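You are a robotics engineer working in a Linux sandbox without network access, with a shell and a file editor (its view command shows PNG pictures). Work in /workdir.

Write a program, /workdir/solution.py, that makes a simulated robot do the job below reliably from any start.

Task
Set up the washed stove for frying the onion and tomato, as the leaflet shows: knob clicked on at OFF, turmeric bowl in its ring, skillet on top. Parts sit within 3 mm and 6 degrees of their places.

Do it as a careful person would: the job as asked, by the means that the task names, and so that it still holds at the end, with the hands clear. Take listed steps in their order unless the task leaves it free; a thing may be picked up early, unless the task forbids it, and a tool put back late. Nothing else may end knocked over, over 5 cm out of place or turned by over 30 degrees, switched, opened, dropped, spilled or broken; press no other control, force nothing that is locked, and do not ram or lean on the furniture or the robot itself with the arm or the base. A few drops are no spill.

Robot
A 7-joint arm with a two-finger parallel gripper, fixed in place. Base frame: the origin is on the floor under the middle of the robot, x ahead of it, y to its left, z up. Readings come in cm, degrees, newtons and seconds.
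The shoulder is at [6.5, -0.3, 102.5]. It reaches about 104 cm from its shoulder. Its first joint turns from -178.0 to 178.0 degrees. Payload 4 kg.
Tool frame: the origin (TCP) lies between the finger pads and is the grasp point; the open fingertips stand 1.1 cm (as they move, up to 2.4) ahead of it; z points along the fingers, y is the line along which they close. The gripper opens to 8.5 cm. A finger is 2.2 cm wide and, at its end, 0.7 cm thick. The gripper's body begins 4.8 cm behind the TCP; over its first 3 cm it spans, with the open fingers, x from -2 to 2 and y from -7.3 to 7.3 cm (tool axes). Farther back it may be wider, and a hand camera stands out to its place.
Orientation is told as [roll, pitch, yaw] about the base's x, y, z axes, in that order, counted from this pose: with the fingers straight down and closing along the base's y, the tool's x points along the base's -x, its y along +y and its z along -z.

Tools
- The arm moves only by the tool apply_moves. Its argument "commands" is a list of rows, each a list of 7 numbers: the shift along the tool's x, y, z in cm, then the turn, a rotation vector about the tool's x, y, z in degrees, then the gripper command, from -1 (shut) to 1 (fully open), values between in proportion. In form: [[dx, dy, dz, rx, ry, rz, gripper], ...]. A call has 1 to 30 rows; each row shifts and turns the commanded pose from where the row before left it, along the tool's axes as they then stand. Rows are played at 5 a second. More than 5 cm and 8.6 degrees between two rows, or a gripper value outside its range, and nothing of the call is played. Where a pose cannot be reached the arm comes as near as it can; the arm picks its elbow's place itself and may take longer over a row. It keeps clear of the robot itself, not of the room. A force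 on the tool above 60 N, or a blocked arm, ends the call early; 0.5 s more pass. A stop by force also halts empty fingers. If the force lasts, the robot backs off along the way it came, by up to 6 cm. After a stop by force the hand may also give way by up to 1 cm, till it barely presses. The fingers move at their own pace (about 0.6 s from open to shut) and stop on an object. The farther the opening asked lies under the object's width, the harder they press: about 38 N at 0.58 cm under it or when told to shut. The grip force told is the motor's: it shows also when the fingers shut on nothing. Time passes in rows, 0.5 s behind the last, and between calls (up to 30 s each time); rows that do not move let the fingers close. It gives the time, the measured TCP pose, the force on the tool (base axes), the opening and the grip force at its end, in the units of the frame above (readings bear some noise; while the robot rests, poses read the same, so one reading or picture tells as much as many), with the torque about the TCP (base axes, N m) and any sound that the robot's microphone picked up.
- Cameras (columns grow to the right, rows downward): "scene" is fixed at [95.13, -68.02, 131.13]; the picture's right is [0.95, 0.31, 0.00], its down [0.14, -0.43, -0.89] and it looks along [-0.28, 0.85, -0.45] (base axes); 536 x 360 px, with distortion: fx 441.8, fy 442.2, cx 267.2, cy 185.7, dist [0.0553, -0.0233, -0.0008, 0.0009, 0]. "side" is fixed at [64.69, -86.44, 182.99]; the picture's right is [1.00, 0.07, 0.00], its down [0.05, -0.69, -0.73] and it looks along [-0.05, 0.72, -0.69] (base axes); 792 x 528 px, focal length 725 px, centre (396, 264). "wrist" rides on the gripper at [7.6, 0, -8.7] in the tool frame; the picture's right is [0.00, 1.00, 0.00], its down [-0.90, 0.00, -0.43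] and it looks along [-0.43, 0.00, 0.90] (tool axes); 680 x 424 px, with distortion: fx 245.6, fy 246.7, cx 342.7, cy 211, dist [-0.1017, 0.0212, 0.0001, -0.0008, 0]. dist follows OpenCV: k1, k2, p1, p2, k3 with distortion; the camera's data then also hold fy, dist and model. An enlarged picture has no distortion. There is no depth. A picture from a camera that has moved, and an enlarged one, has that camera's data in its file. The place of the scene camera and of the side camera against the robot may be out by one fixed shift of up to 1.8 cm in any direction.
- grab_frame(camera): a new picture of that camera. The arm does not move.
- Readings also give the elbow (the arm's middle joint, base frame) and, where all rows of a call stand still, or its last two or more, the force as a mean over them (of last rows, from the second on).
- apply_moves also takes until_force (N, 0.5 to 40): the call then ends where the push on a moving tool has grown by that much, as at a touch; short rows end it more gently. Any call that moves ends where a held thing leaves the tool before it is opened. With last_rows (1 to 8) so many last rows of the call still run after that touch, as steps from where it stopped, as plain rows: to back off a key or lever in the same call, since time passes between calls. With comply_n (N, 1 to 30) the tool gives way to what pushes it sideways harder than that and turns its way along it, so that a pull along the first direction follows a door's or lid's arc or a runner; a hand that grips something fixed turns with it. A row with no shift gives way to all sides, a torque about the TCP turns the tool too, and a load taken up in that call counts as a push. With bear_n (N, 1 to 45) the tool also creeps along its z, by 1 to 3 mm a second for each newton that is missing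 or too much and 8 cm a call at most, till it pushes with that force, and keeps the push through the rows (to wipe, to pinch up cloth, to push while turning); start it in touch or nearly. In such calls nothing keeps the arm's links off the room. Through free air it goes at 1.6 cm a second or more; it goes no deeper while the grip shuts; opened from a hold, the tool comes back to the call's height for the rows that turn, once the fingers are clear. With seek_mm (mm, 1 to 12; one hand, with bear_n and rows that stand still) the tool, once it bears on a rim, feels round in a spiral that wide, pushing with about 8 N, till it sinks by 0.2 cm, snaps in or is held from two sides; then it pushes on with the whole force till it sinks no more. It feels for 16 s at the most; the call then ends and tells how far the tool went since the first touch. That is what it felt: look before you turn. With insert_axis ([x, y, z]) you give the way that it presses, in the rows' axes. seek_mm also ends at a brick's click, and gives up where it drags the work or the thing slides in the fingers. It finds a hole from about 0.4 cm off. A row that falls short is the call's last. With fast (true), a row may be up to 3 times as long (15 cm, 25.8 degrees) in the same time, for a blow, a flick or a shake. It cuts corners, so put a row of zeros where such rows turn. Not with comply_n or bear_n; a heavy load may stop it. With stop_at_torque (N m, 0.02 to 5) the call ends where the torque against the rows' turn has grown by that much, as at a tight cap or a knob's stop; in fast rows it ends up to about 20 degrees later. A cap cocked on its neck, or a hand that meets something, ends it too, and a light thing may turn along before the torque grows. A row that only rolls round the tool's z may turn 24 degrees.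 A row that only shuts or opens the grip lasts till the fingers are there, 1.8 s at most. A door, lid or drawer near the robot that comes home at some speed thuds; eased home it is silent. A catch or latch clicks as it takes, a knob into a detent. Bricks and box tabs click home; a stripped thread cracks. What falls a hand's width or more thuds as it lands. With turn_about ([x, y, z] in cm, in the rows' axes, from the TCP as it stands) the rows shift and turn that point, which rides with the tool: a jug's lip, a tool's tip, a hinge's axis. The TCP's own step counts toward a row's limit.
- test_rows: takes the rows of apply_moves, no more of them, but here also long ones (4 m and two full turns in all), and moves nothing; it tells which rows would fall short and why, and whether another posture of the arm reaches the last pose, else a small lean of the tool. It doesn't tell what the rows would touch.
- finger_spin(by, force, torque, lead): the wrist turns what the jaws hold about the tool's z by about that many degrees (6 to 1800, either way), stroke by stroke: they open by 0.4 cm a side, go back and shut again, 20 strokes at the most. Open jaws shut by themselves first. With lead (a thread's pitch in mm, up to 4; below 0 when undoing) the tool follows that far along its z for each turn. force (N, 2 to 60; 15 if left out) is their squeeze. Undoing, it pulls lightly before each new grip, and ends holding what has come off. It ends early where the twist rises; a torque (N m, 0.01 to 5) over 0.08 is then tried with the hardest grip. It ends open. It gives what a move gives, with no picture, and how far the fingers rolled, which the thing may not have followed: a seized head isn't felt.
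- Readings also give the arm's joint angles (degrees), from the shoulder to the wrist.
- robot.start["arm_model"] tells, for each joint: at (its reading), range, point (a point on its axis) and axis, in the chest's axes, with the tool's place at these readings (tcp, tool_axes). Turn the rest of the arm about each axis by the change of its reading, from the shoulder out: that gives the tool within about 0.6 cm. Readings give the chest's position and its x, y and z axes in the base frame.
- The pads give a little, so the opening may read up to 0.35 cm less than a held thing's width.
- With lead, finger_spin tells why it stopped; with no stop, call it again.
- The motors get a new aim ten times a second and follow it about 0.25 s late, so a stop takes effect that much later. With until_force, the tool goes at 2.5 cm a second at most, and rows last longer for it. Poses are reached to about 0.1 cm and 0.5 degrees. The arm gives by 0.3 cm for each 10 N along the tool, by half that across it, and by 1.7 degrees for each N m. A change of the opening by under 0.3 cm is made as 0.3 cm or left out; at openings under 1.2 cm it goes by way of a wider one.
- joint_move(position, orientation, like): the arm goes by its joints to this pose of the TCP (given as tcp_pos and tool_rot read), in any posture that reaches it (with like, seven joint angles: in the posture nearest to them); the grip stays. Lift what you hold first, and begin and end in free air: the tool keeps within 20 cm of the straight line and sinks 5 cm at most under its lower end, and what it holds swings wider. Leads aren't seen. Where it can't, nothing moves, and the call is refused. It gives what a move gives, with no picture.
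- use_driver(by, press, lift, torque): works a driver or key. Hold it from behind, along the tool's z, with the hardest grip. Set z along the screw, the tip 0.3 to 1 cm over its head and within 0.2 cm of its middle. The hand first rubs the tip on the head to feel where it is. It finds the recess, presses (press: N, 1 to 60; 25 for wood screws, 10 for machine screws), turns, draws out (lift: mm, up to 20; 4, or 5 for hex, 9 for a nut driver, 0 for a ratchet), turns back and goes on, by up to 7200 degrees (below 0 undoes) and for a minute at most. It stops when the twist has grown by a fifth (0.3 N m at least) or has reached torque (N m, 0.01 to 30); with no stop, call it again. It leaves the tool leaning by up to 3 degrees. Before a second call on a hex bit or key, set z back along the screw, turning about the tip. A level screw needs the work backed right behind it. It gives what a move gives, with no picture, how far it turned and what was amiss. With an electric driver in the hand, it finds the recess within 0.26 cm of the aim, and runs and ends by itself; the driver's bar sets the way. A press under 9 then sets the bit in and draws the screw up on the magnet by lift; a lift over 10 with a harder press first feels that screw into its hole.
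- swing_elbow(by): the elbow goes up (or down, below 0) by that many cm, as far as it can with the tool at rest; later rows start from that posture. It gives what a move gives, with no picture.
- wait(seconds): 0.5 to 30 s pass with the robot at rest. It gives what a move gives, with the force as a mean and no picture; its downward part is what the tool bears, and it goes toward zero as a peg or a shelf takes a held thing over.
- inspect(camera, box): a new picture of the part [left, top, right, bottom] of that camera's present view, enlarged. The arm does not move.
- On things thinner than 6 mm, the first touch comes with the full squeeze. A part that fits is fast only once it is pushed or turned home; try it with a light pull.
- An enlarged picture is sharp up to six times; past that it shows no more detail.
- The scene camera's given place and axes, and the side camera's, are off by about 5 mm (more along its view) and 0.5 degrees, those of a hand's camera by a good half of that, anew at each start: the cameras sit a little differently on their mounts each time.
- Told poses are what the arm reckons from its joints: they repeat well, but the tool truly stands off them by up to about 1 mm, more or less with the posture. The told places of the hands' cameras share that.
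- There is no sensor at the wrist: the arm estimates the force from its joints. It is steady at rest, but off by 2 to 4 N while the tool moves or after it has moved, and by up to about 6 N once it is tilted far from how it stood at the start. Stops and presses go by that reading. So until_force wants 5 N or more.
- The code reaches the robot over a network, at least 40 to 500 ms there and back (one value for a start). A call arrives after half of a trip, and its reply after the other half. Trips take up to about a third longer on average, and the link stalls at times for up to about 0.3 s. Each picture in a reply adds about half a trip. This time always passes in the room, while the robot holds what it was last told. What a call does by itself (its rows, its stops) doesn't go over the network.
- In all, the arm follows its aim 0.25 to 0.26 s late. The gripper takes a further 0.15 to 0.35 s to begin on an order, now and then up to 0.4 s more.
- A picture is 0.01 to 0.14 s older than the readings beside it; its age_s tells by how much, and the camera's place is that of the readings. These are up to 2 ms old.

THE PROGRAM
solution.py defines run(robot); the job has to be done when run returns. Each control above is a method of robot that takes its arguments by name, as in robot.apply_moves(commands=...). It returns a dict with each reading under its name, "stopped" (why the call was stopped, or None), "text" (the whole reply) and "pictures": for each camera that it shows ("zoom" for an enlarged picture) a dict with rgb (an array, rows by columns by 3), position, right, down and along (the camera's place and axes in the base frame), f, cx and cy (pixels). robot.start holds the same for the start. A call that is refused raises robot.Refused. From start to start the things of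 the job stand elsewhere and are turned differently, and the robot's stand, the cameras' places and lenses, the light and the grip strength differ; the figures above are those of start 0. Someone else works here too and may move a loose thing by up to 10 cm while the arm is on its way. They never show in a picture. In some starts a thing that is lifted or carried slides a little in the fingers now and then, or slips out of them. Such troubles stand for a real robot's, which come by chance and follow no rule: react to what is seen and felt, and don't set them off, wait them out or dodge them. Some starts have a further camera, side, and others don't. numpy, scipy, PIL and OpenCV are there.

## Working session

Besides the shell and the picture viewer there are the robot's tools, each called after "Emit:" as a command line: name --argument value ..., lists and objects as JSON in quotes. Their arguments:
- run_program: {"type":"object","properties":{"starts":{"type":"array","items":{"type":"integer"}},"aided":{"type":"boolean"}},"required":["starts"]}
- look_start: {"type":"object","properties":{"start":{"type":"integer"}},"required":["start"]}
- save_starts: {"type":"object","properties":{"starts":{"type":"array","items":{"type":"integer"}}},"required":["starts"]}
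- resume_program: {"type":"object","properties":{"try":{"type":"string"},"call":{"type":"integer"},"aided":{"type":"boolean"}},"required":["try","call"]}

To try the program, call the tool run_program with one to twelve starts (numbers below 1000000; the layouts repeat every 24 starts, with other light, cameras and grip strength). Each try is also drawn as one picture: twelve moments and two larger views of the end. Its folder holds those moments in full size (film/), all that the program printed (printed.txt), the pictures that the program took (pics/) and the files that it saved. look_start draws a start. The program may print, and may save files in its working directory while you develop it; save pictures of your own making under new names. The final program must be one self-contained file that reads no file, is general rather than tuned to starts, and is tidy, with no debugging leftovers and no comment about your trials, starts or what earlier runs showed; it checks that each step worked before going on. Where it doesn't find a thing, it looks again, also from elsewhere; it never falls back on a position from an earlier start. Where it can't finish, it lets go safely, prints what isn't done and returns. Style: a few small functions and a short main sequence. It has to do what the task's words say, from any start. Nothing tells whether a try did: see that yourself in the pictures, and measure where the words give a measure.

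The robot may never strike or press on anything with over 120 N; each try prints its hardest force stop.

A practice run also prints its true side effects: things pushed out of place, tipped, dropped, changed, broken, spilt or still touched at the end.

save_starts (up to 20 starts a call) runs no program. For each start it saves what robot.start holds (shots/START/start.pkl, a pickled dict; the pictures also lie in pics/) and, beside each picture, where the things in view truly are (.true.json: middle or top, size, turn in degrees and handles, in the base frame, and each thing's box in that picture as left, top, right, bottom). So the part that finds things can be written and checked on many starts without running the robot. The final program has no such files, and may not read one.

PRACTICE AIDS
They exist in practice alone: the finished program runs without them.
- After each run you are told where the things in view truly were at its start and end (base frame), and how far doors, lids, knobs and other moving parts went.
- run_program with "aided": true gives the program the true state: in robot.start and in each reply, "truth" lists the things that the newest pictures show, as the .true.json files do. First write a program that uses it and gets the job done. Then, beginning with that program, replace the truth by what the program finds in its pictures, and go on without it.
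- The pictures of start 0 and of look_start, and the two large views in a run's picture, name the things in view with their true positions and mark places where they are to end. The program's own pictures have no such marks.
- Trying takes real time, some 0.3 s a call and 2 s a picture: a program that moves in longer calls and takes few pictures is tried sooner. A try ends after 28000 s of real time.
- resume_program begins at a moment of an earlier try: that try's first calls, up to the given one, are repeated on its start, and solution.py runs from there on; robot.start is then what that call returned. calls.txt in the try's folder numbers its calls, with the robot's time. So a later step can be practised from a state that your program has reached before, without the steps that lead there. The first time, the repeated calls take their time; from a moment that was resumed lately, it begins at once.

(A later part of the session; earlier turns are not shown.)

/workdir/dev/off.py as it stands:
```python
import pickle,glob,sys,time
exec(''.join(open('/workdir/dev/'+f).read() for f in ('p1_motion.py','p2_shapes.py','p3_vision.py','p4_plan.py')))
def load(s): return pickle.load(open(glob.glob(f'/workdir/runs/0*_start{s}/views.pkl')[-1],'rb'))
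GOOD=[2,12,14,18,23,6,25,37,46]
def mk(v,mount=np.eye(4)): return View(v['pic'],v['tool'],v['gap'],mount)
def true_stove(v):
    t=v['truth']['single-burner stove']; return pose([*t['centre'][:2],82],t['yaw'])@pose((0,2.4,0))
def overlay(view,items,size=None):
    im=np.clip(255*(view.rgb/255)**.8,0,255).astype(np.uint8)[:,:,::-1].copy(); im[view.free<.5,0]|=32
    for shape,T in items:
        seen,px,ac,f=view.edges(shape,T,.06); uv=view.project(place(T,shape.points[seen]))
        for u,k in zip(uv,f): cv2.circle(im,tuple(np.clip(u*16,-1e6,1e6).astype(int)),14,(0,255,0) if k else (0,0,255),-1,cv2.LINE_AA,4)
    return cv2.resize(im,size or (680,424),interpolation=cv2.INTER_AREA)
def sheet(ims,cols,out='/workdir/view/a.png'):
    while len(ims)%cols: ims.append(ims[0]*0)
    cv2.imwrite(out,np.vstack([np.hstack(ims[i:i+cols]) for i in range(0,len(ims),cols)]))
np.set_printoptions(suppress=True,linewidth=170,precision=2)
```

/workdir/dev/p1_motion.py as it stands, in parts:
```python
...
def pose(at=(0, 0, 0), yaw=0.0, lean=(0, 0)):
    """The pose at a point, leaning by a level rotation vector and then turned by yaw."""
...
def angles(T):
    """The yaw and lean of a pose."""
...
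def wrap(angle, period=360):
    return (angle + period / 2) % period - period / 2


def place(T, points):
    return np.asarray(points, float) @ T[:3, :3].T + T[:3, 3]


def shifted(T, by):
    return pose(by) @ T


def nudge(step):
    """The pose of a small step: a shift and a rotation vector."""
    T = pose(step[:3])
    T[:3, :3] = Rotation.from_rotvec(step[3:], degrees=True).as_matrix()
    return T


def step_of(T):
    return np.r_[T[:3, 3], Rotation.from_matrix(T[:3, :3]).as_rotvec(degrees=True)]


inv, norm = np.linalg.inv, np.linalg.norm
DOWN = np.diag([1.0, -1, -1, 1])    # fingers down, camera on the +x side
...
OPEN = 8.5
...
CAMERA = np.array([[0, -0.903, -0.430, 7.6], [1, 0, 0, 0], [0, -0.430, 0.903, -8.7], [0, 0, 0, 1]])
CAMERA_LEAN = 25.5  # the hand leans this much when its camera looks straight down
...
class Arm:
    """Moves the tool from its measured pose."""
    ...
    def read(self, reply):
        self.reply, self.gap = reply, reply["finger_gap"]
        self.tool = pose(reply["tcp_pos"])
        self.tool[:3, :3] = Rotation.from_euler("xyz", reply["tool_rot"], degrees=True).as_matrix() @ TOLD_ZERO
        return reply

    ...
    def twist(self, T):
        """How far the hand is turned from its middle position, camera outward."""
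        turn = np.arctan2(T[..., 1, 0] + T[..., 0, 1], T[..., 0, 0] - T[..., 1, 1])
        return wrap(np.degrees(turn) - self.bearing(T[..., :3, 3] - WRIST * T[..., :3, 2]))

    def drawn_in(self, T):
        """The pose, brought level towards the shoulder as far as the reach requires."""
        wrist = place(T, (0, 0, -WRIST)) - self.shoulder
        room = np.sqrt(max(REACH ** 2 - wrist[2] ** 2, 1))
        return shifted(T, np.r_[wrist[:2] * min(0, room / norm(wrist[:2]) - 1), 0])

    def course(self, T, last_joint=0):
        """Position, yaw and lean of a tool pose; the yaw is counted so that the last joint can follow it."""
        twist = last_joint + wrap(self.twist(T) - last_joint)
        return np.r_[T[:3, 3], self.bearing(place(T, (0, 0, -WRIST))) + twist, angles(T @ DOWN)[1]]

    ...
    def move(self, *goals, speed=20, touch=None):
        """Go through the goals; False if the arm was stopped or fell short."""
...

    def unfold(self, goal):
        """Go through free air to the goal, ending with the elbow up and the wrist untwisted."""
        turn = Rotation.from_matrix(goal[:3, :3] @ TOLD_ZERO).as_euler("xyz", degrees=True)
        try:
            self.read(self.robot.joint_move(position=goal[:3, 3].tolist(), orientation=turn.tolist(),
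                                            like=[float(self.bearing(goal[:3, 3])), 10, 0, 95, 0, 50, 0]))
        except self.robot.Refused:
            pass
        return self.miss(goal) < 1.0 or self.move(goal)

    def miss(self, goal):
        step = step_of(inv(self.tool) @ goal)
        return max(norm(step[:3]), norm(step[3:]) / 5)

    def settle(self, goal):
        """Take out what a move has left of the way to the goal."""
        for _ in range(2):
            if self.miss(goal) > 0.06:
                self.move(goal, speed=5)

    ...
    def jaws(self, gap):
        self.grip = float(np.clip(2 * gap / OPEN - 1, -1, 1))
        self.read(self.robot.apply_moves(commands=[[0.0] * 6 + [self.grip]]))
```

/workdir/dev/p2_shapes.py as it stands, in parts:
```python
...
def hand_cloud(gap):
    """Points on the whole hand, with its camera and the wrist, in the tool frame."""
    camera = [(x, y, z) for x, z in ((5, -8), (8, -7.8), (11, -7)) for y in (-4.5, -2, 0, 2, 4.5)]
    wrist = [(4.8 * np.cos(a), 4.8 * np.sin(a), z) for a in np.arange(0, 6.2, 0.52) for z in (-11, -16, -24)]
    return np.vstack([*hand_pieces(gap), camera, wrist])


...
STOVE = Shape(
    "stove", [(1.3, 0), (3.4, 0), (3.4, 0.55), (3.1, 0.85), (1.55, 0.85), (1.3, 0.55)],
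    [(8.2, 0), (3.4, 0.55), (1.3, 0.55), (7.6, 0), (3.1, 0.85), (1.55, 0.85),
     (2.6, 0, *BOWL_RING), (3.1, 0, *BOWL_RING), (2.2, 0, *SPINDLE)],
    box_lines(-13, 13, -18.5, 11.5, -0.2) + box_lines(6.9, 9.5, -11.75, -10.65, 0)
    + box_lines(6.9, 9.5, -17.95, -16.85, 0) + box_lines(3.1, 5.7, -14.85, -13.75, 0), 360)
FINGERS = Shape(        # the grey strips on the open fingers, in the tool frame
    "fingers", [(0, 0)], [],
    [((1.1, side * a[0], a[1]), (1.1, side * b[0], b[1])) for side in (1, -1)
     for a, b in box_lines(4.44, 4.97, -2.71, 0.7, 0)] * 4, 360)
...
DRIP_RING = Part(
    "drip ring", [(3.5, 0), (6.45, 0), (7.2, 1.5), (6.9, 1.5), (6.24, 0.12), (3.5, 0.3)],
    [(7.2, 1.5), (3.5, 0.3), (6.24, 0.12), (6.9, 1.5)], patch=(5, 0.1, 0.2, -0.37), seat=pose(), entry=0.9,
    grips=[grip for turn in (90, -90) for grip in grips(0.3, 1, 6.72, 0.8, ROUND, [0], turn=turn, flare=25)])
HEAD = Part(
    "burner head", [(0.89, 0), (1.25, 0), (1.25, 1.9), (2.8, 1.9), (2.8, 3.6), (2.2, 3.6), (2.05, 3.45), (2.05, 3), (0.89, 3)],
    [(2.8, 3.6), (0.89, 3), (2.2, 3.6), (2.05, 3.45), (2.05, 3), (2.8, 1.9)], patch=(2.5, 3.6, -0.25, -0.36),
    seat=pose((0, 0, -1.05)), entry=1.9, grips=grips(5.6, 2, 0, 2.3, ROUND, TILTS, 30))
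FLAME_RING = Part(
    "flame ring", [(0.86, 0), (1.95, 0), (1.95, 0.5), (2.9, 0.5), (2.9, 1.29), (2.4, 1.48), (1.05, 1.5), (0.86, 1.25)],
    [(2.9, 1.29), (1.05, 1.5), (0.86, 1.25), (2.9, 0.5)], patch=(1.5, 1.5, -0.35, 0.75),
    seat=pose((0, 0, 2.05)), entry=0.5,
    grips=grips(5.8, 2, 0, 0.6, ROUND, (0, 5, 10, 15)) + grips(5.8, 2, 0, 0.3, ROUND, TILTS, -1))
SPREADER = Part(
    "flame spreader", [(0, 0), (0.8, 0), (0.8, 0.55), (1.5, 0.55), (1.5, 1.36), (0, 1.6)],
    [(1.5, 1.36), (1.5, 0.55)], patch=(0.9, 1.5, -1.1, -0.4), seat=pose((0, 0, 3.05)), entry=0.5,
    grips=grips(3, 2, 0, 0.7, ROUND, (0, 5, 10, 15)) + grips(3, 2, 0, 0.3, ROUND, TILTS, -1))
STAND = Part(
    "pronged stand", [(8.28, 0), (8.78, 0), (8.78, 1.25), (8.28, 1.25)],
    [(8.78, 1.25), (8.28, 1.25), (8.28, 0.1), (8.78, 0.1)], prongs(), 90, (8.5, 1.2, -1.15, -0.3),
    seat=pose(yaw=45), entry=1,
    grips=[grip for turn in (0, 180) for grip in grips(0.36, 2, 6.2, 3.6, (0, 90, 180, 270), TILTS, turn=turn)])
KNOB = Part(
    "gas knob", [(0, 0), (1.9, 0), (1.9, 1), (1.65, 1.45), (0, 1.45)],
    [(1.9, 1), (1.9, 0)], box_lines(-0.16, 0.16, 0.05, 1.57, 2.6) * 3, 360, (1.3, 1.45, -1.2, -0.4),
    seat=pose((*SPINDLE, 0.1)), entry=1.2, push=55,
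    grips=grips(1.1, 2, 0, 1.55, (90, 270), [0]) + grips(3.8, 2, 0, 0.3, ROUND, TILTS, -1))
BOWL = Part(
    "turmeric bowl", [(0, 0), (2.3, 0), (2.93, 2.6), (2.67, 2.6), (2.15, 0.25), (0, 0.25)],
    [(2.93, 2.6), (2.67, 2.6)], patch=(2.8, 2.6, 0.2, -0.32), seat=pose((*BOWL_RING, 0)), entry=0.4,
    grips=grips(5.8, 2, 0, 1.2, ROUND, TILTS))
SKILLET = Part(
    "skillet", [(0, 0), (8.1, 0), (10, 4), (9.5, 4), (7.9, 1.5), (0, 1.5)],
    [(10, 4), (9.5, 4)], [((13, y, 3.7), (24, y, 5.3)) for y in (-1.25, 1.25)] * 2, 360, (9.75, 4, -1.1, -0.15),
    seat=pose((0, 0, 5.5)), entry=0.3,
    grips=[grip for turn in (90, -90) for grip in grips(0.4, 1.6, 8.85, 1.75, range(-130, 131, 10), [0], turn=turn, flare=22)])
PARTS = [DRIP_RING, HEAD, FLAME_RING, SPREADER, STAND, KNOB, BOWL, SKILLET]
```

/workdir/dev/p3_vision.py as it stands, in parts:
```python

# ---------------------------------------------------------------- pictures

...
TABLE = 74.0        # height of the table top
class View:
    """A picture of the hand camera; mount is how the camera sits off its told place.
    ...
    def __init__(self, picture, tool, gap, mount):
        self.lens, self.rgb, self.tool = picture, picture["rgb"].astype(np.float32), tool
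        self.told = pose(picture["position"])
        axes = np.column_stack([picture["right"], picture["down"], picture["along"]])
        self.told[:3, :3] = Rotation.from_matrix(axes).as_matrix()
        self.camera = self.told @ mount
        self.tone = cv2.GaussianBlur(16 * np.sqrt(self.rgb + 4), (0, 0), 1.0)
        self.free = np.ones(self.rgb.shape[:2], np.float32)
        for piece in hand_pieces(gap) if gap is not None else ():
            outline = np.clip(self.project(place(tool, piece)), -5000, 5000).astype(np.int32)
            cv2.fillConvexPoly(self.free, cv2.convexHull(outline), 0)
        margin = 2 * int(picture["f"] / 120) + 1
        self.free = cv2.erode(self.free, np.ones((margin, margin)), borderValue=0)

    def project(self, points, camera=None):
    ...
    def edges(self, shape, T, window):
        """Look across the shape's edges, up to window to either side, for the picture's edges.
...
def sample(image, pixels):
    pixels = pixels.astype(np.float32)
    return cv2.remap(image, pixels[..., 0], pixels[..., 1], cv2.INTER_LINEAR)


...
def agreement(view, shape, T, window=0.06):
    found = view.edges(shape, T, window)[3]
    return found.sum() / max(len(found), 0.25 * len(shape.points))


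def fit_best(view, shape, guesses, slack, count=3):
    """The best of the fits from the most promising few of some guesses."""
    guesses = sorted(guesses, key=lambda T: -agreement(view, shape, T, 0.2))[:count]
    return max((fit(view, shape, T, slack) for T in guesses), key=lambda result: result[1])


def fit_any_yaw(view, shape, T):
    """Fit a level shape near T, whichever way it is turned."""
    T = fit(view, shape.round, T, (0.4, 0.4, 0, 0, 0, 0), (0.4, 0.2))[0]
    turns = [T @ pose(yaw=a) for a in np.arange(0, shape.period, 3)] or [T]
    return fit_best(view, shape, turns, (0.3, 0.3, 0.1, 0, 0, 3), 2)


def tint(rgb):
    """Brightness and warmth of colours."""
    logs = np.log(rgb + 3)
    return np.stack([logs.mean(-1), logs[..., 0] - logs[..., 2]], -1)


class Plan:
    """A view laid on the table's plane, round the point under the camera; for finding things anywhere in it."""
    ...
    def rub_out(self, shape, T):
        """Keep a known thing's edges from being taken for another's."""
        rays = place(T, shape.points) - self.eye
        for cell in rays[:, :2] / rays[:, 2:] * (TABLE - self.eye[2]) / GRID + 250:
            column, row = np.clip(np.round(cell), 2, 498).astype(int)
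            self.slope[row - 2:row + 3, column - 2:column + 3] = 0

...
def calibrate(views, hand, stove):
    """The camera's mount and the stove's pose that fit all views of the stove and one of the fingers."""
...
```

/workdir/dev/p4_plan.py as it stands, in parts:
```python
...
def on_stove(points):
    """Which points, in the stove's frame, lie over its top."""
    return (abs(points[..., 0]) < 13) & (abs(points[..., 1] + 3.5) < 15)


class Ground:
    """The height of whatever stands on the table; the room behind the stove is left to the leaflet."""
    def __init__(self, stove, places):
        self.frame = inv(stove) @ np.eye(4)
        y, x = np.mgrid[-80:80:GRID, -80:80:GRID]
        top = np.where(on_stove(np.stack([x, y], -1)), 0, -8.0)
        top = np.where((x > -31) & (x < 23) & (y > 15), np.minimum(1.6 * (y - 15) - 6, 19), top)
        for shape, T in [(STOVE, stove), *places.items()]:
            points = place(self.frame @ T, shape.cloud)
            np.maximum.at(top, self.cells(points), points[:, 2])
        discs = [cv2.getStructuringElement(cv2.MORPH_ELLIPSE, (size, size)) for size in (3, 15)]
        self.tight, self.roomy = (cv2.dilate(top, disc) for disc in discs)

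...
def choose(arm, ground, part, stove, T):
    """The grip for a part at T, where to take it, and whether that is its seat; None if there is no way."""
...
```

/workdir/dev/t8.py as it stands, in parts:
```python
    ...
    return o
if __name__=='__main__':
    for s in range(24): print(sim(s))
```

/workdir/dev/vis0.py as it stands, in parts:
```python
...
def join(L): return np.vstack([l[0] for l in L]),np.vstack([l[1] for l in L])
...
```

```bash
cd /workdir/dev; sed -i 's/inv(stove) @ np.eye(4)/inv(stove)/' p4_plan.py; cat > p5_job.py <<'E'


# ---------------------------------------------------------------- looking

CLEAR = TABLE + 23      # the empty hand travels with its TCP this high
LOOKOUTS = [(-32, -6), (32, -6), (0, -20), (-22, 4), (22, 4), (-45, -14), (45, -14), (0, 4)]


def camera_pose(point, distance, heading, slant=0):
    """The tool pose whose camera looks at a point from a distance, slanting towards the heading."""
    tool = pose(yaw=heading, lean=(0, -CAMERA_LEAN - slant)) @ DOWN
    return shifted(tool, point - place(tool @ CAMERA, (0, 0, distance)))


class Scene:
    """What the hand camera has found: its own mount, the stove, and where each part was last seen."""

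    def __init__(self, arm):
        self.arm, self.mount, self.stove, self.table_tint = arm, np.eye(4), None, 0
        self.places, self.seated = {}, []
        self.whole = View(arm.robot.start["pictures"]["wrist"], arm.tool, None, self.mount)
        self.camera = inv(arm.tool) @ self.whole.told

    def look(self, points=None, margin=1.0, hand=False):
        """A picture, enlarged to show the points and a margin round them; the hand is masked unless wanted."""
        arm, box = self.arm, None
        if points is not None:
            around = np.reshape(points, (-1, 1, 3)) + margin * np.r_[np.eye(3), -np.eye(3)]
            pixels = self.whole.project(around.reshape(-1, 3), arm.tool @ self.camera @ self.mount)
            box = np.clip([pixels.min(0), pixels.max(0)], 0, self.whole.free.shape[::-1]).astype(int)
        if box is None or (box[1] - box[0]).min() < 30:
            reply = arm.robot.grab_frame(camera="wrist")
        else:
            reply = arm.robot.inspect(camera="wrist", box=box.ravel().tolist())
        return View(*reply["pictures"].values(), arm.tool, None if hand else arm.gap, self.mount)

    def aim(self, point, distance, heading, slant=0):
        self.arm.travel(self.arm.drawn_in(camera_pose(point, distance, heading, slant)))

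    def find_stove(self):
        """Look round for the stove, beginning where the room's camera points."""
        arm, room = self.arm, self.arm.robot.start["pictures"]["scene"]
        middle = room["position"] + np.multiply(room["along"], (TABLE + 8 - room["position"][2]) / room["along"][2])
        for bearing in arm.bearing(middle) + np.array([0, 30, -30, 60, -60]):
            spot = place(pose([*arm.shoulder[:2], TABLE], bearing), (50, 0, 0))
            arm.unfold(camera_pose(spot, 50, bearing))
            view = self.look()
            for _, T in Plan(view, 0).likely(STOVE, TABLE + 8):
                self.stove, share = fit_any_yaw(view, STOVE, T)
                if share > 0.5 and self.measure_stove():
                    return True
        return False

    def measure_stove(self):
        """View the stove from several sides, to learn its exact place and the camera's mount."""
        views, ahead = [], angles(self.stove)[0] + 90
        for spot, distance, turn, slant in (((0, -12), 36, 0, 0), ((9, -10), 27, 65, 0), ((-10, -6), 26, -90, -5),
                                            ((6, -15), 26, -10, 25), ((0, -8), 26, 0, -22)):
            self.aim(place(self.stove, (*spot, 0)), distance, ahead + turn, slant)
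            views.append(self.look(place(self.stove, STOVE.points)))
        hand = self.look(place(self.arm.tool, FINGERS.points), hand=True)
        mount, self.stove = calibrate(views, hand, self.stove)
        self.mount = mount
        for view in views:
            view.camera = view.told @ mount
        beside = views[0].project(place(self.stove, [[(x, y, -8) for x in (-22, -19, 19, 22) for y in range(-14, 10)]]))
        self.table_tint = tint(np.median(sample(views[0].rgb, beside)[sample(views[0].free, beside) > 0.5], axis=0))
        return np.median([agreement(view, STOVE, self.stove) for view in views]) > 0.6

    def survey(self, spot):
        """Look down on a spot and note the loose parts round it; gives those that were seen."""
        ahead = self.stove[:3, 1]
        self.aim(np.r_[spot[:2], TABLE] - 5 * ahead, 37, angles(self.stove)[0] + 90)
        view = self.look([*spot[:2], TABLE], 24)
        plan, seen = Plan(view, self.table_tint), []
        for shape in (STOVE, *self.seated):
            plan.rub_out(shape, self.places.get(shape, self.stove))
        cells = place(inv(self.stove), plan.cells)
        levels = ((self.stove[2, 3], on_stove(cells)),
                  (self.stove[2, 3] - 8, ~on_stove(cells) & (abs(cells[..., 1] + 8) < 36)))
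        for part in (part for part in SEARCH_ORDER if part not in self.seated):
            likely = sorted((c for level in levels for c in plan.likely(part, *level)), key=lambda c: -c[0])
            for T in (T for score, T in likely[:3] if score > 0.25):
                T, share = fit_any_yaw(view, part, T)
                if share > 0.6 and is_marked(view, part, T):
                    self.places[part] = T
                    plan.rub_out(part, T)
                    seen.append(part)
                    break
        return seen

    def find(self, part, attempt):
        """Look for a part where it was last seen, then from other places."""
        spots = np.roll([place(self.stove, (*spot, 0)) for spot in LOOKOUTS], -attempt, axis=0)
        if part in self.places:
            aside = 4 * min(attempt, 1) * np.array([np.cos(2 * attempt), np.sin(2 * attempt), 0])
            spots = [self.places[part][:3, 3] + aside, *spots]
        return any(part in self.survey(spot) for spot in spots)

    def ground(self, without=None):
        return Ground(self.stove, {part: T for part, T in self.places.items() if part is not without})

    def in_hand(self, part, held):
        """The part's pose in the tool frame, which was last held; None if it is no longer there."""
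        arm = self.arm
        if not grips_something(arm):
            return None
        view = self.look(place(arm.tool @ held, part.points))
        T, share = fit(view, part, arm.tool @ held, (0.3, 0.3, 0.2, 2, 2, 3))
        if share < 0.75:
            slides = [arm.tool @ nudge((x, 0, z, 0, turn, 0)) @ held for x in (-0.6, -0.3, 0, 0.3, 0.6)
                      for z in (-0.3, 0, 0.3, 0.6, 0.9) for turn in (-16, -8, 0, 8, 16)]
            T, share = max((T, share), fit_best(view, part, slides, (0.4, 0.4, 0.4, 5, 5, 5)), key=lambda r: r[1])
        return inv(arm.tool) @ T if share > 0.4 else held

    def is_seated(self, part):
        """Look closely at the part's seat; notes where the part is if it is there or nearly."""
        seat = self.stove @ part.seat
        self.aim(place(seat, (0, 0, part.height)), 17 + 1.6 * part.radius, self.arm.bearing(seat[:3, 3]), 25)
        view = self.look(place(seat, part.points), 1.5)
        T, share = fit(view, part, seat, (0.3, 0.3, 0.3, 3, 3, 4))
        off = step_of(inv(seat) @ T)
        if share > 0.6:
            self.places[part] = T
        return share > 0.6 and norm(off[:3]) < 0.25 and norm(off[3:]) < 4


def is_marked(view, part, T):
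    """Whether the lines that tell how a part is turned are seen."""
    seen, _, _, found = view.edges(part, T, 0.08)
    return not part.period or found[seen >= len(part.round.points)].sum() > 0.4 * (len(part.points) - len(part.round.points))


def grips_something(arm):
    return arm.gap > 0.08


# ---------------------------------------------------------------- handling

def backed(tool, by):
    return tool @ pose((0, 0, -by))


def pick(arm, scene, part, grip):
    """Grip the part; gives its pose in the tool frame, or None if that failed."""
    T = scene.places[part]
    arm.travel(backed(T @ grip.tool, 4), grip.opening)
    view = scene.look(place(T, part.points), 1.5)
    T, share = fit(view, part, T, (0.4, 0.4, 0.1, 0.5, 0.5, 3))
    if share < 0.55:
        return None
    scene.places[part], tool = T, T @ grip.tool
    arm.move(backed(tool, 2.5), speed=8)
    arm.settle(backed(tool, 2.5))
    if arm.move(tool, speed=2.5, touch=10):
        arm.jaws(0)
        if grips_something(arm) and abs(arm.gap + 0.1 - grip.width) < 0.45:
            return inv(arm.tool) @ T
    let_go(arm, grip)
    return None


def carry(arm, ground, part, held, target):
    """Lift the part over all that is in the way and bring it to above the target."""
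    start, end = arm.tool, shifted(target @ inv(held), (0, 0, part.entry + 1.2))
    load = np.vstack([place(held, part.cloud[::5] * (1, 1, 0)), hand_cloud(arm.gap)])
    way = [pose(q[:3], q[3], q[4:]) @ DOWN for q in np.linspace(arm.course(start), arm.course(end), 25)]
    height = max(max(tool[2, 3] - ground.room(tool, load)[1] for tool in way) + 1.2, end[2, 3])
    up, over = (arm.drawn_in(shifted(tool, (0, 0, height - tool[2, 3]))) for tool in (start, end))
    return arm.move(shifted(start, (0, 0, 1)), speed=5) and arm.move(up, over, end, speed=15)


def put(arm, scene, part, held, target):
    """Line the held part up over the target and lower it till it is home."""
    for lift in (1.2, 0.6, 0.3):
        held = scene.in_hand(part, held)
        if held is None:
            return False
        above = shifted(target @ inv(held), (0, 0, part.entry + lift))
        sideways = norm((arm.tool @ held - target)[:2, 3])
        arm.move(above, speed=5)
        arm.settle(above)
        if lift < 1 and sideways < 0.1:
            break
    arm.move(shifted(target @ inv(held), (0, 0, -0.3)), speed=0.8, touch=7)
    if part.push and norm((target - scene.stove @ part.seat)[:3, 3]) < 1:
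        arm.press(part.push)
    scene.places[part] = arm.tool @ held
    return True


def let_go(arm, grip):
    """Open the fingers and draw them out along themselves."""
    arm.jaws(min(grip.opening, grip.width + 1.6))
    arm.move(arm.drawn_in(backed(arm.tool, 4)), speed=6)


def set_part(arm, scene, part):
    """Bring one part to its seat; True once it is seen to be there."""
    for attempt in range(8):
        if not scene.find(part, attempt):
            return False
        ground = scene.ground(without=part)
        way = choose(arm, ground, part, scene.stove, scene.places[part])
        if way is None:
            continue
        grip, target, final = way
        held = pick(arm, scene, part, grip)
        if held is None:
            continue
        carry(arm, ground, part, held, target)
        put(arm, scene, part, held, target)
        let_go(arm, grip)
        if final and scene.is_seated(part):
            scene.seated.append(part)
            return True
    return False


def run(robot):
    arm = Arm(robot)
    scene = Scene(arm)
    if scene.find_stove():
        for spot in LOOKOUTS[:3]:
            scene.survey(place(scene.stove, (*spot, 0)))
        for part in PARTS:
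            if not set_part(arm, scene, part):
                break
    arm.travel(arm.drawn_in(shifted(arm.tool, (0, 0, 10))))
    left = [part.name for part in PARTS if part not in scene.seated]
    print("Not in place: " + ", ".join(left) if left else "The stove is set up.")
E
python3 - <<'E'
s=open('/workdir/dev/p2_shapes.py').read()
s+="SEARCH_ORDER = [SKILLET, STAND, DRIP_RING, FLAME_RING, HEAD, BOWL, KNOB, SPREADER]     # the most distinct first\n"
open('/workdir/dev/p2_shapes.py','w').write(s)
s=open('/workdir/dev/p1_motion.py').read()
s=s.replace('''    def unfold(self''','''    def travel(self, goal, gap=OPEN):
        """Take the empty hand to the goal over the top of everything, opening it to gap on the way."""
        up, over = (self.drawn_in(shifted(T, (0, 0, max(CLEAR - T[2, 3], 0)))) for T in (self.tool, goal))
        if self.miss(up) > 1:
            self.move(up, speed=24)
        self.grip = 2 * gap / OPEN - 1
        return self.move(*[over][:int(self.tool[2, 3] > -1 and over[2, 3] > goal[2, 3] + 0.1)], goal, speed=24)

    def press(self, force):
        """Push along the fingers with this force."""
        self.read(self.robot.apply_moves(commands=[[0.0] * 6 + [self.grip]] * 15, bear_n=force))

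    def unfold(self''')
open('/workdir/dev/p1_motion.py','w').write(s)
E
sed -i 's/push=55/push=45/' p2_shapes.py
cat > p9_debug.py <<'E'


# ======== development logging
import pickle, time
np.set_printoptions(suppress=True, linewidth=170, precision=2)
LOG = []; TRUTH = {}; VIEWS = []; CTX = ['']
def _tp(shape):
    n = {'skillet': 'onion skillet', 'stove': 'single-burner stove'}.get(shape.name, shape.name)
    if n not in TRUTH: return None
    t = TRUTH[n]; T = pose([*t['centre'][:2], t['foot_top_z'][0]], t['yaw'])
    if n == 'onion skillet': T = T @ pose((-7.25, 0, 0))
    if n == 'pronged stand': T = T @ pose(yaw=45)
    if n == 'single-burner stove': T = T @ pose((0, 2.4, 8))
    return T
def _err(shape, T):
    R = _tp(shape)
    if R is None or T is None: return ''
    n = {'skillet': 'onion skillet', 'stove': 'single-burner stove'}.get(shape.name, shape.name)
    return f"err {(T - R)[:3, 3]} yaw {wrap(angles(T)[0] - angles(R)[0], shape.period) if shape.period else 0:.1f} truetilt {TRUTH[n]['tilt']}"
def log(*a): LOG.append(' '.join(map(str, a)))
class Spy:
    def __init__(s, r): s.r = r; s.start = r.start; s.Refused = r.Refused; s.n = 0; s.t = 0
    def __getattr__(s, k):
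        def f(**kw):
            o = getattr(s.r, k)(**kw); s.n += 1; s.t = o.get('time_s', s.t)
            for t in o.get('truth') or []: TRUTH[t['name']] = t
            snd = [l for l in o['text'].split('\n') if 'sound' in l.lower() or 'hear' in l.lower()]
            if o.get('stopped') or snd: log(f'    #{s.n} {k} stop={str(o.get("stopped"))[:110]} F={o.get("ft_force")}', snd or '')
            return o
        return f
_look = Scene.look
def look(self, *a, **k):
    v = _look(self, *a, **k)
    VIEWS.append(dict(name=CTX[0], pic=v.lens, tool=v.tool, gap=self.arm.gap, truth=dict(TRUTH), mount=self.mount, stove=self.stove, n=self.arm.robot.n, fits=[], places={p.name: T for p, T in self.places.items()}, seated=[p.name for p in self.seated]))
    return v
Scene.look = look
_fit = fit
def fit(view, shape, T, *a, **k):
    r = _fit(view, shape, T, *a, **k)
    if VIEWS: VIEWS[-1]['fits'].append((shape.name, T, r[0], r[1]))
    return r
def _last(): f = max(VIEWS[-1]['fits'], key=lambda f: f[3]); return f"v{len(VIEWS) - 1} q={f[3]:.2f}/{len(VIEWS[-1]['fits'])}", f[2]
def wrapm(cls, name, after):
    old = getattr(cls, name) if cls else globals()[name]
    def new(*a, **k):
        prev = CTX[0]; CTX[0] = name + ':' + ''.join(x.name for x in a if isinstance(x, Shape))
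        r = old(*a, **k); after(r, *a, **k); CTX[0] = prev
        return r
    if cls: setattr(cls, name, new)
    else: globals()[name] = new
wrapm(Scene, 'find_stove', lambda r, s: log('stove', r, _err(STOVE, s.stove), 'mount', step_of(s.mount)))
wrapm(Scene, 'survey', lambda r, s, spot: log(f'  #{s.arm.robot.n} survey v{len(VIEWS) - 1}', [p.name.split()[-1][:4] + (f'!{norm((s.places[p] - _tp(p))[:3, 3]):.1f}' if _tp(p) is not None and norm((s.places[p] - _tp(p))[:3, 3]) > .5 else '') for p in r]))
wrapm(None, 'choose', lambda r, arm, g, p, S, T: log(p.name.upper(), f't={arm.robot.t:.0f}', r and f'final={r[2]} twist {arm.twist(T @ r[0].tool):.0f}>{arm.twist(r[1] @ r[0].tool):.0f} tilt {np.degrees(np.arccos(min(1, -r[0].tool[2, 2]))):.0f}'))
wrapm(None, 'pick', lambda r, arm, s, p, g: log(f'  #{arm.robot.n} pick', r is not None, _last()[0], f'gap {arm.gap:.2f}', _err(p, _last()[1]), 'vs plan', r is not None and step_of(r @ g.tool)))
wrapm(None, 'carry', lambda r, arm, *a: log(f'  #{arm.robot.n} carry', r, f'gap {arm.gap:.2f}'))
wrapm(Scene, 'in_hand', lambda r, s, p, h: log(f'  #{s.arm.robot.n} hand', r is not None and (_last()[0], step_of(inv(h) @ r), _err(p, s.arm.tool @ r))))
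wrapm(None, 'put', lambda r, arm, s, p, h, T: log(f'  #{arm.robot.n} put', r, r and step_of(inv(T) @ s.places[p]), 'F', arm.reply['ft_force']))
def _seat(r, s, p):
    t = _tp(p); S = _tp(STOVE)
    log(f'  #{s.arm.robot.n} seated', r, _last()[0], step_of(inv(s.stove @ p.seat) @ _last()[1]), '| true', t is not None and S is not None and place(inv(S @ p.seat), t[:3, 3]), _err(p, _last()[1]))
wrapm(Scene, 'is_seated', _seat)
_run = run
def run(robot):
    for t in robot.start.get('truth') or []: TRUTH[t['name']] = t
    spy = Spy(robot)
    try: _run(spy)
    except BaseException:
        import traceback; log(traceback.format_exc()); print(traceback.format_exc()[-600:])
    finally:
        log('calls', spy.n, 'time', spy.t)
        open('log.txt', 'w').write('\n'.join(LOG) + '\n')
        for v in VIEWS: v['pic'] = dict(v['pic'], rgb=cv2.imencode('.png', v['pic']['rgb'])[1])
        pickle.dump(VIEWS, open('views.pkl', 'wb'))
E
cat > mk.sh <<'E'
cd /workdir/dev; cat p1_motion.py p2_shapes.py p3_vision.py p4_plan.py p5_job.py $1 > ../solution.py; python3 -c "import sys; sys.path.insert(0,'/workdir'); import solution"; wc -l ../solution.py
E
sh mk.sh p9_debug.py; df -h /workdir | tail -1
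```

```text
920 ../solution.py
/dev/vda        252G  2.1G   80G   3% /
```

Emit:
run_program --starts '[0]' --aided true

```text
start 0: the program ran to its end; ended at 218 s after 107 calls; force stops 0; side effects: none; picture: runs/011_start0/film.png
truly, at the start (base frame, cm): single-burner stove middle [58.4, 30.1, 78.6], turned -45.0 degrees; drip ring middle [78.0, -7.7, 74.7], turned 110.0 degrees; burner head middle [34.3, 33.0, 75.8], turned 22.0 degrees; flame ring middle [27.6, 41.9, 74.7], turned -4.0 degrees; flame spreader middle [16.0, 48.5, 74.8], turned 78.0 degrees; pronged stand middle [41.4, 53.6, 76.7], turned -40.0 degrees; turmeric bowl middle [65.7, 7.2, 75.3], turned 99.0 degrees; onion skillet middle [91.3, 12.5, 76.8], turned -38.0 degrees; gas knob middle [33.0, 68.0, 75.3], turned 82.0 degrees
truly, at the end (base frame, cm): single-burner stove middle [58.4, 30.1, 78.6], turned -45.0 degrees; drip ring middle [60.7, 30.7, 83.3], turned 146.0 degrees; burner head middle [34.3, 33.0, 75.8], turned 22.0 degrees; flame ring middle [27.6, 41.9, 74.7], turned -4.0 degrees; flame spreader middle [16.0, 48.5, 74.8], turned 78.0 degrees; pronged stand middle [41.4, 53.6, 76.7], turned -40.0 degrees; turmeric bowl middle [65.7, 7.2, 75.3], turned 99.0 degrees; onion skillet middle [91.3, 12.5, 76.8], turned -38.0 degrees; gas knob middle [33.0, 68.0, 75.3], turned 82.0 degrees; leaflet middle [72.1, 57.0, 87.3], turned -48.0 degrees
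Not in place: drip ring, burner head, flame ring, flame spreader, pronged stand, gas knob, turmeric bowl, skillet
```

```bash
cd /workdir; cat runs/011_start0/log.txt; ls runs/011_start0; du -sh runs/011_start0; cat > dev/sv.py <<'E'
from off import *
SH={p.name:p for p in PARTS+[STOVE]}
def views(run):
    V=pickle.load(open(glob.glob(f'/workdir/runs/{run}*/views.pkl')[-1],'rb'))
    for v in V: v['pic']['rgb']=cv2.imdecode(v['pic']['rgb'],1)
    return V
def show(v,size=(680,424),label=''):
    w=mk(v,v['mount']); best={}
    for n,T0,T,q in v['fits']:
        if n in SH and (n not in best or q>=best[n][1] or SH[n].period and best[n][2]): best[n]=(T,q,n not in best)
    im=overlay(w,[(SH[n],b[0]) for n,b in best.items()],size); cv2.putText(im,label+v['name'],(4,14),0,.45,(255,255,255),1); return im
if __name__=='__main__':
    ims=[]; n=sum(a.isdigit() for a in sys.argv[1:]); size=(680,424) if n<=6 else (453,282)
    for a in sys.argv[1:]:
        if not a.isdigit(): V=views(a)
        else: ims.append(show(V[int(a)],size,a+' '))
    sheet(ims,min(n,2) if n<=6 else 3 if n<=9 else 4)
E
```

```text
stove True err [-0.02  0.12 -0.03] yaw 0.1 truetilt 0 mount [ 0.04 -0.22  0.47  0.03 -0.16 -0.39]
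  #17 survey v7 ['stan', 'ring', 'head', 'knob']
  #19 survey v8 ['ring', 'bowl']
  #21 survey v9 ['head', 'bowl']
  #23 survey v10 ['ring', 'bowl']
DRIP RING t=56 final=True twist 4>-5 tilt 25
  #30 pick True v11 q=0.87/1 gap 0.40 err [-0.1  -0.02  0.1 ] yaw 0.0 truetilt 0 vs plan [-0.02 -0.05  0.05 -0.09  0.04 -0.2 ]
    #32 apply_moves stop=stopped in row 5: the held thing left the tool; the commanded pose is now the measured one F=[0.7, 0.7, -0.7] 
  #33 carry False gap 0.00
  #33 hand False
  #33 put False False F [0.3, 0.4, -1.0]
  #38 seated False v12 q=0.31/1 [ 0.1   0.18 -0.32  2.04 -1.07  0.  ] | true [ 40.59 -15.13  -8.  ] err [-17.83  39.58   7.64] yaw 0.0 truetilt 0
  #40 survey v13 ['ring', 'bowl']
DRIP RING t=84 final=True twist 4>-5 tilt 25
  #47 pick True v14 q=0.88/1 gap 0.40 err [-0.1  -0.05  0.08] yaw 0.0 truetilt 0 vs plan [ 0.03 -0.09  0.04  0.14 -0.   -0.11]
    #49 apply_moves stop=stopped in row 1: the held thing left the tool; the commanded pose is now the measured one F=[-0.4, 0.4, -1.1] 
  #50 carry False gap 0.00
  #50 hand False
  #50 put False False F [-0.4, 0.4, -1.1]
  #55 seated False v15 q=0.30/1 [ 0.13  0.18 -0.31  2.02 -0.94 -0.  ] | true [ 40.73 -14.99  -8.  ] err [-18.01  39.56   7.66] yaw 0.0 truetilt 0
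  #57 survey v16 ['ring', 'bowl']
DRIP RING t=113 final=True twist 4>-5 tilt 25
  #62 pick True v17 q=0.85/1 gap 0.26 err [-0.12 -0.12  0.09] yaw 0.0 truetilt 0 vs plan [-0.03 -0.02  0.06  0.35 -0.09 -0.38]
    #64 apply_moves stop=stopped in row 24: the held thing left the tool; the commanded pose is now the measured one F=[0.5, -0.9, -0.7] 
  #65 carry False gap 0.00
  #65 hand False
  #65 put False False F [0.4, -0.9, -0.7]
  #70 seated False v18 q=0.28/1 [-0.02  0.    0.09  1.04 -2.19 -0.  ] | true [ 1.2  -0.35 -0.3 ] err [-0.64  1.24  0.35] yaw 0.0 truetilt 5
  #72 survey v19 ['bowl']
  #74 survey v20 ['stan', 'knob']
  #76 survey v21 []
  #79 survey v22 ['ring', 'spre']
  #81 survey v23 ['bowl']
  #83 survey v24 ['ring!0.9']
DRIP RING t=171 final=True twist 5>3 tilt 25
  #85 pick False v25 q=0.47/1 gap 1.32 err [-0.05 -0.07  1.04] yaw 0.0 truetilt 5 vs plan False
  #88 survey v26 ['ring!0.5']
DRIP RING t=181 final=True twist 4>3 tilt 25
  #90 pick False v27 q=0.30/1 gap 1.29 err [ 0.2  -0.01  0.57] yaw 0.0 truetilt 5 vs plan False
  #93 survey v28 ['ring!0.7', 'head', 'bowl']
DRIP RING t=190 final=True twist 4>3 tilt 25
  #95 pick False v29 q=0.33/1 gap 1.29 err [0.24 0.16 0.65] yaw 0.0 truetilt 5 vs plan False
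  #98 survey v30 ['ring!0.8']
DRIP RING t=200 final=True twist 4>3 tilt 25
  #100 pick False v31 q=0.49/1 gap 1.29 err [-0.03  0.    0.92] yaw 0.0 truetilt 5 vs plan False
  #103 survey v32 ['ring']
DRIP RING t=210 final=True twist 5>3 tilt 25
  #105 pick False v33 q=0.34/1 gap 1.25 err [-0.04 -0.09  0.59] yaw 0.0 truetilt 5 vs plan False
calls 107 time 217.7
calls.txt
film
film.png
log.txt
pics
printed.txt
solution.py
views.pkl
28M	runs/011_start0
```

```bash
cd /workdir/dev; python3 sv.py 011 7 8 9 11 17 25; cat ../runs/011_start0/calls.txt | sed -n 24,34p | cut -c1-250
```

```text
24 61.3 s apply_moves
25 61.5 s inspect
26 62.9 s apply_moves
27 64.1 s apply_moves
28 65.2 s apply_moves
29 67.5 s apply_moves
30 68.8 s apply_moves
31 70.0 s apply_moves
32 71.4 s apply_moves
33 72.6 s wait
34 74.0 s apply_movesTraceback (most recent call last):
  File "/workdir/dev/sv.py", line 16, in <module>
    else: ims.append(show(V[int(a)],size,a+' '))
                          ^
NameError: name 'V' is not defined
```

View /workdir/view/a.png

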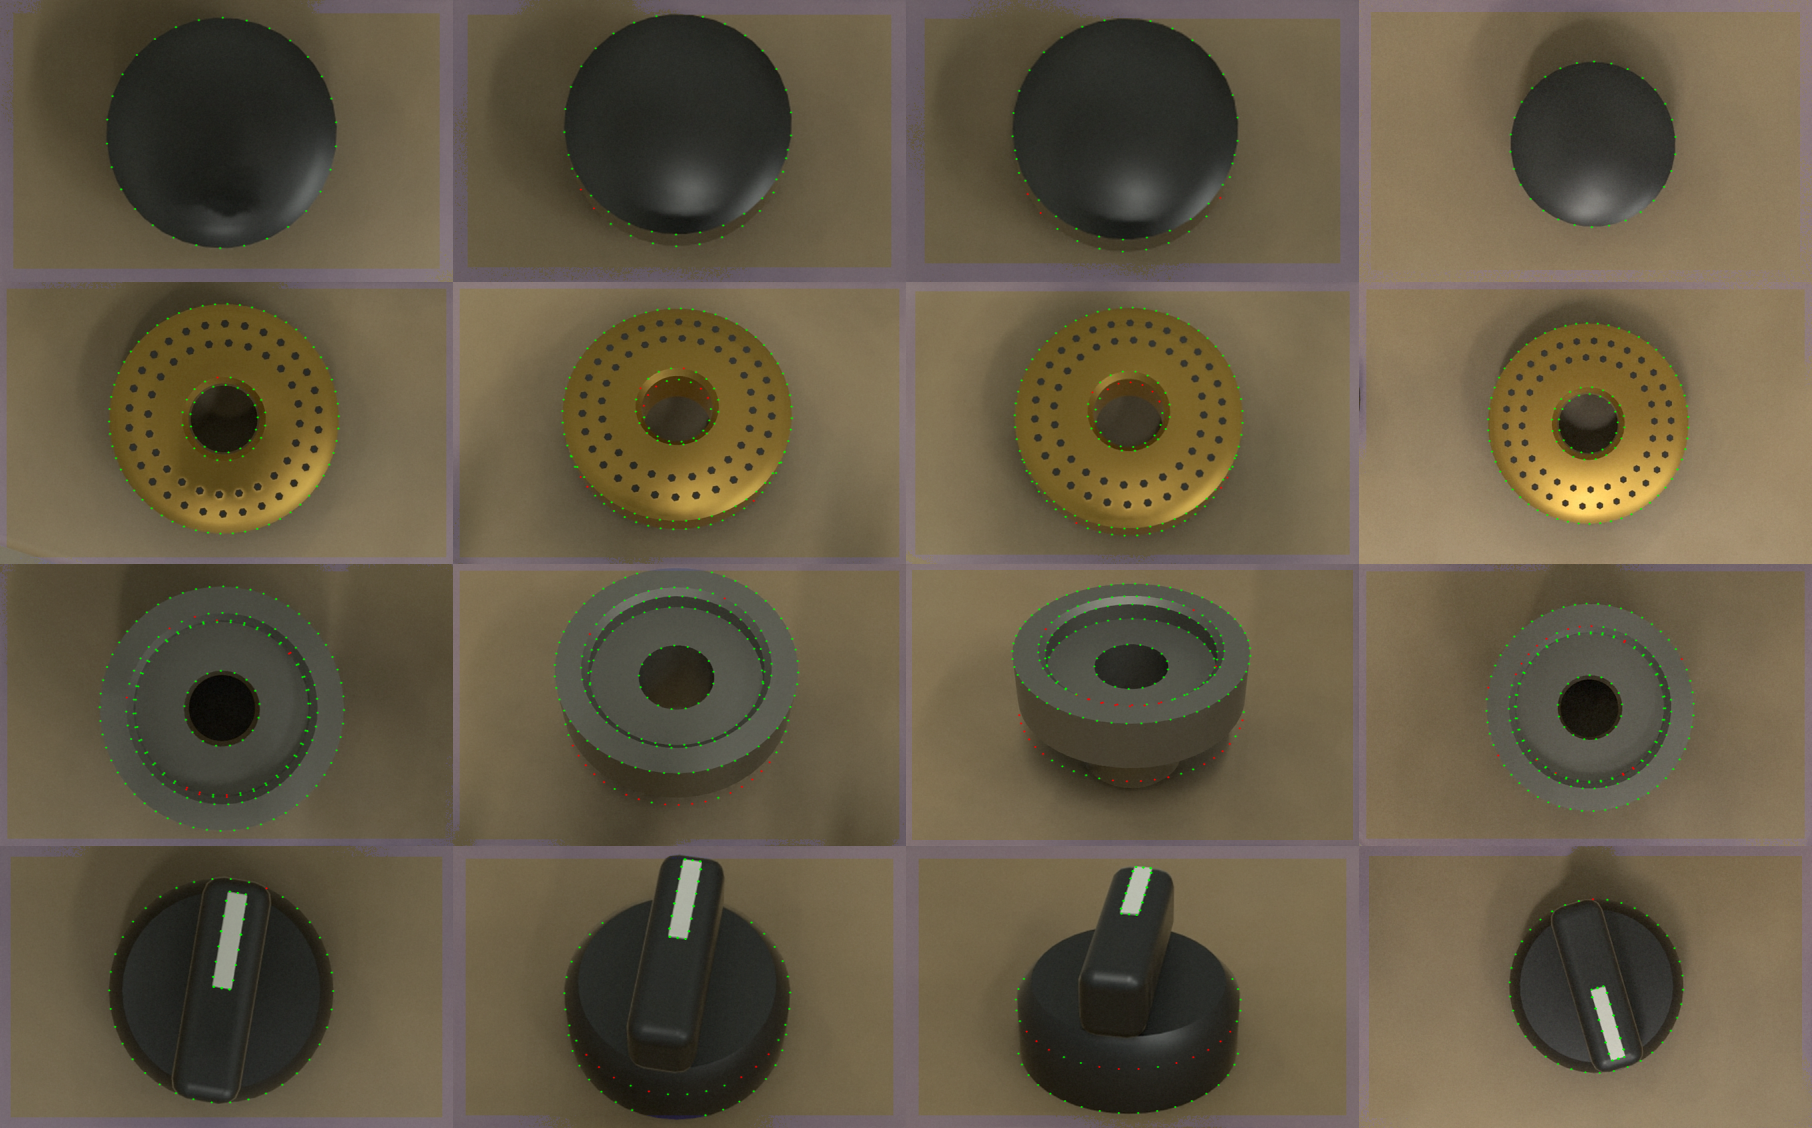

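```bash
cd /workdir/dev; sed -i 's/V=views(a)/V=views(a[1:])/' sv.py; python3 sv.py r011 7 8 9 11 17 25
```

```text
(no output)
```

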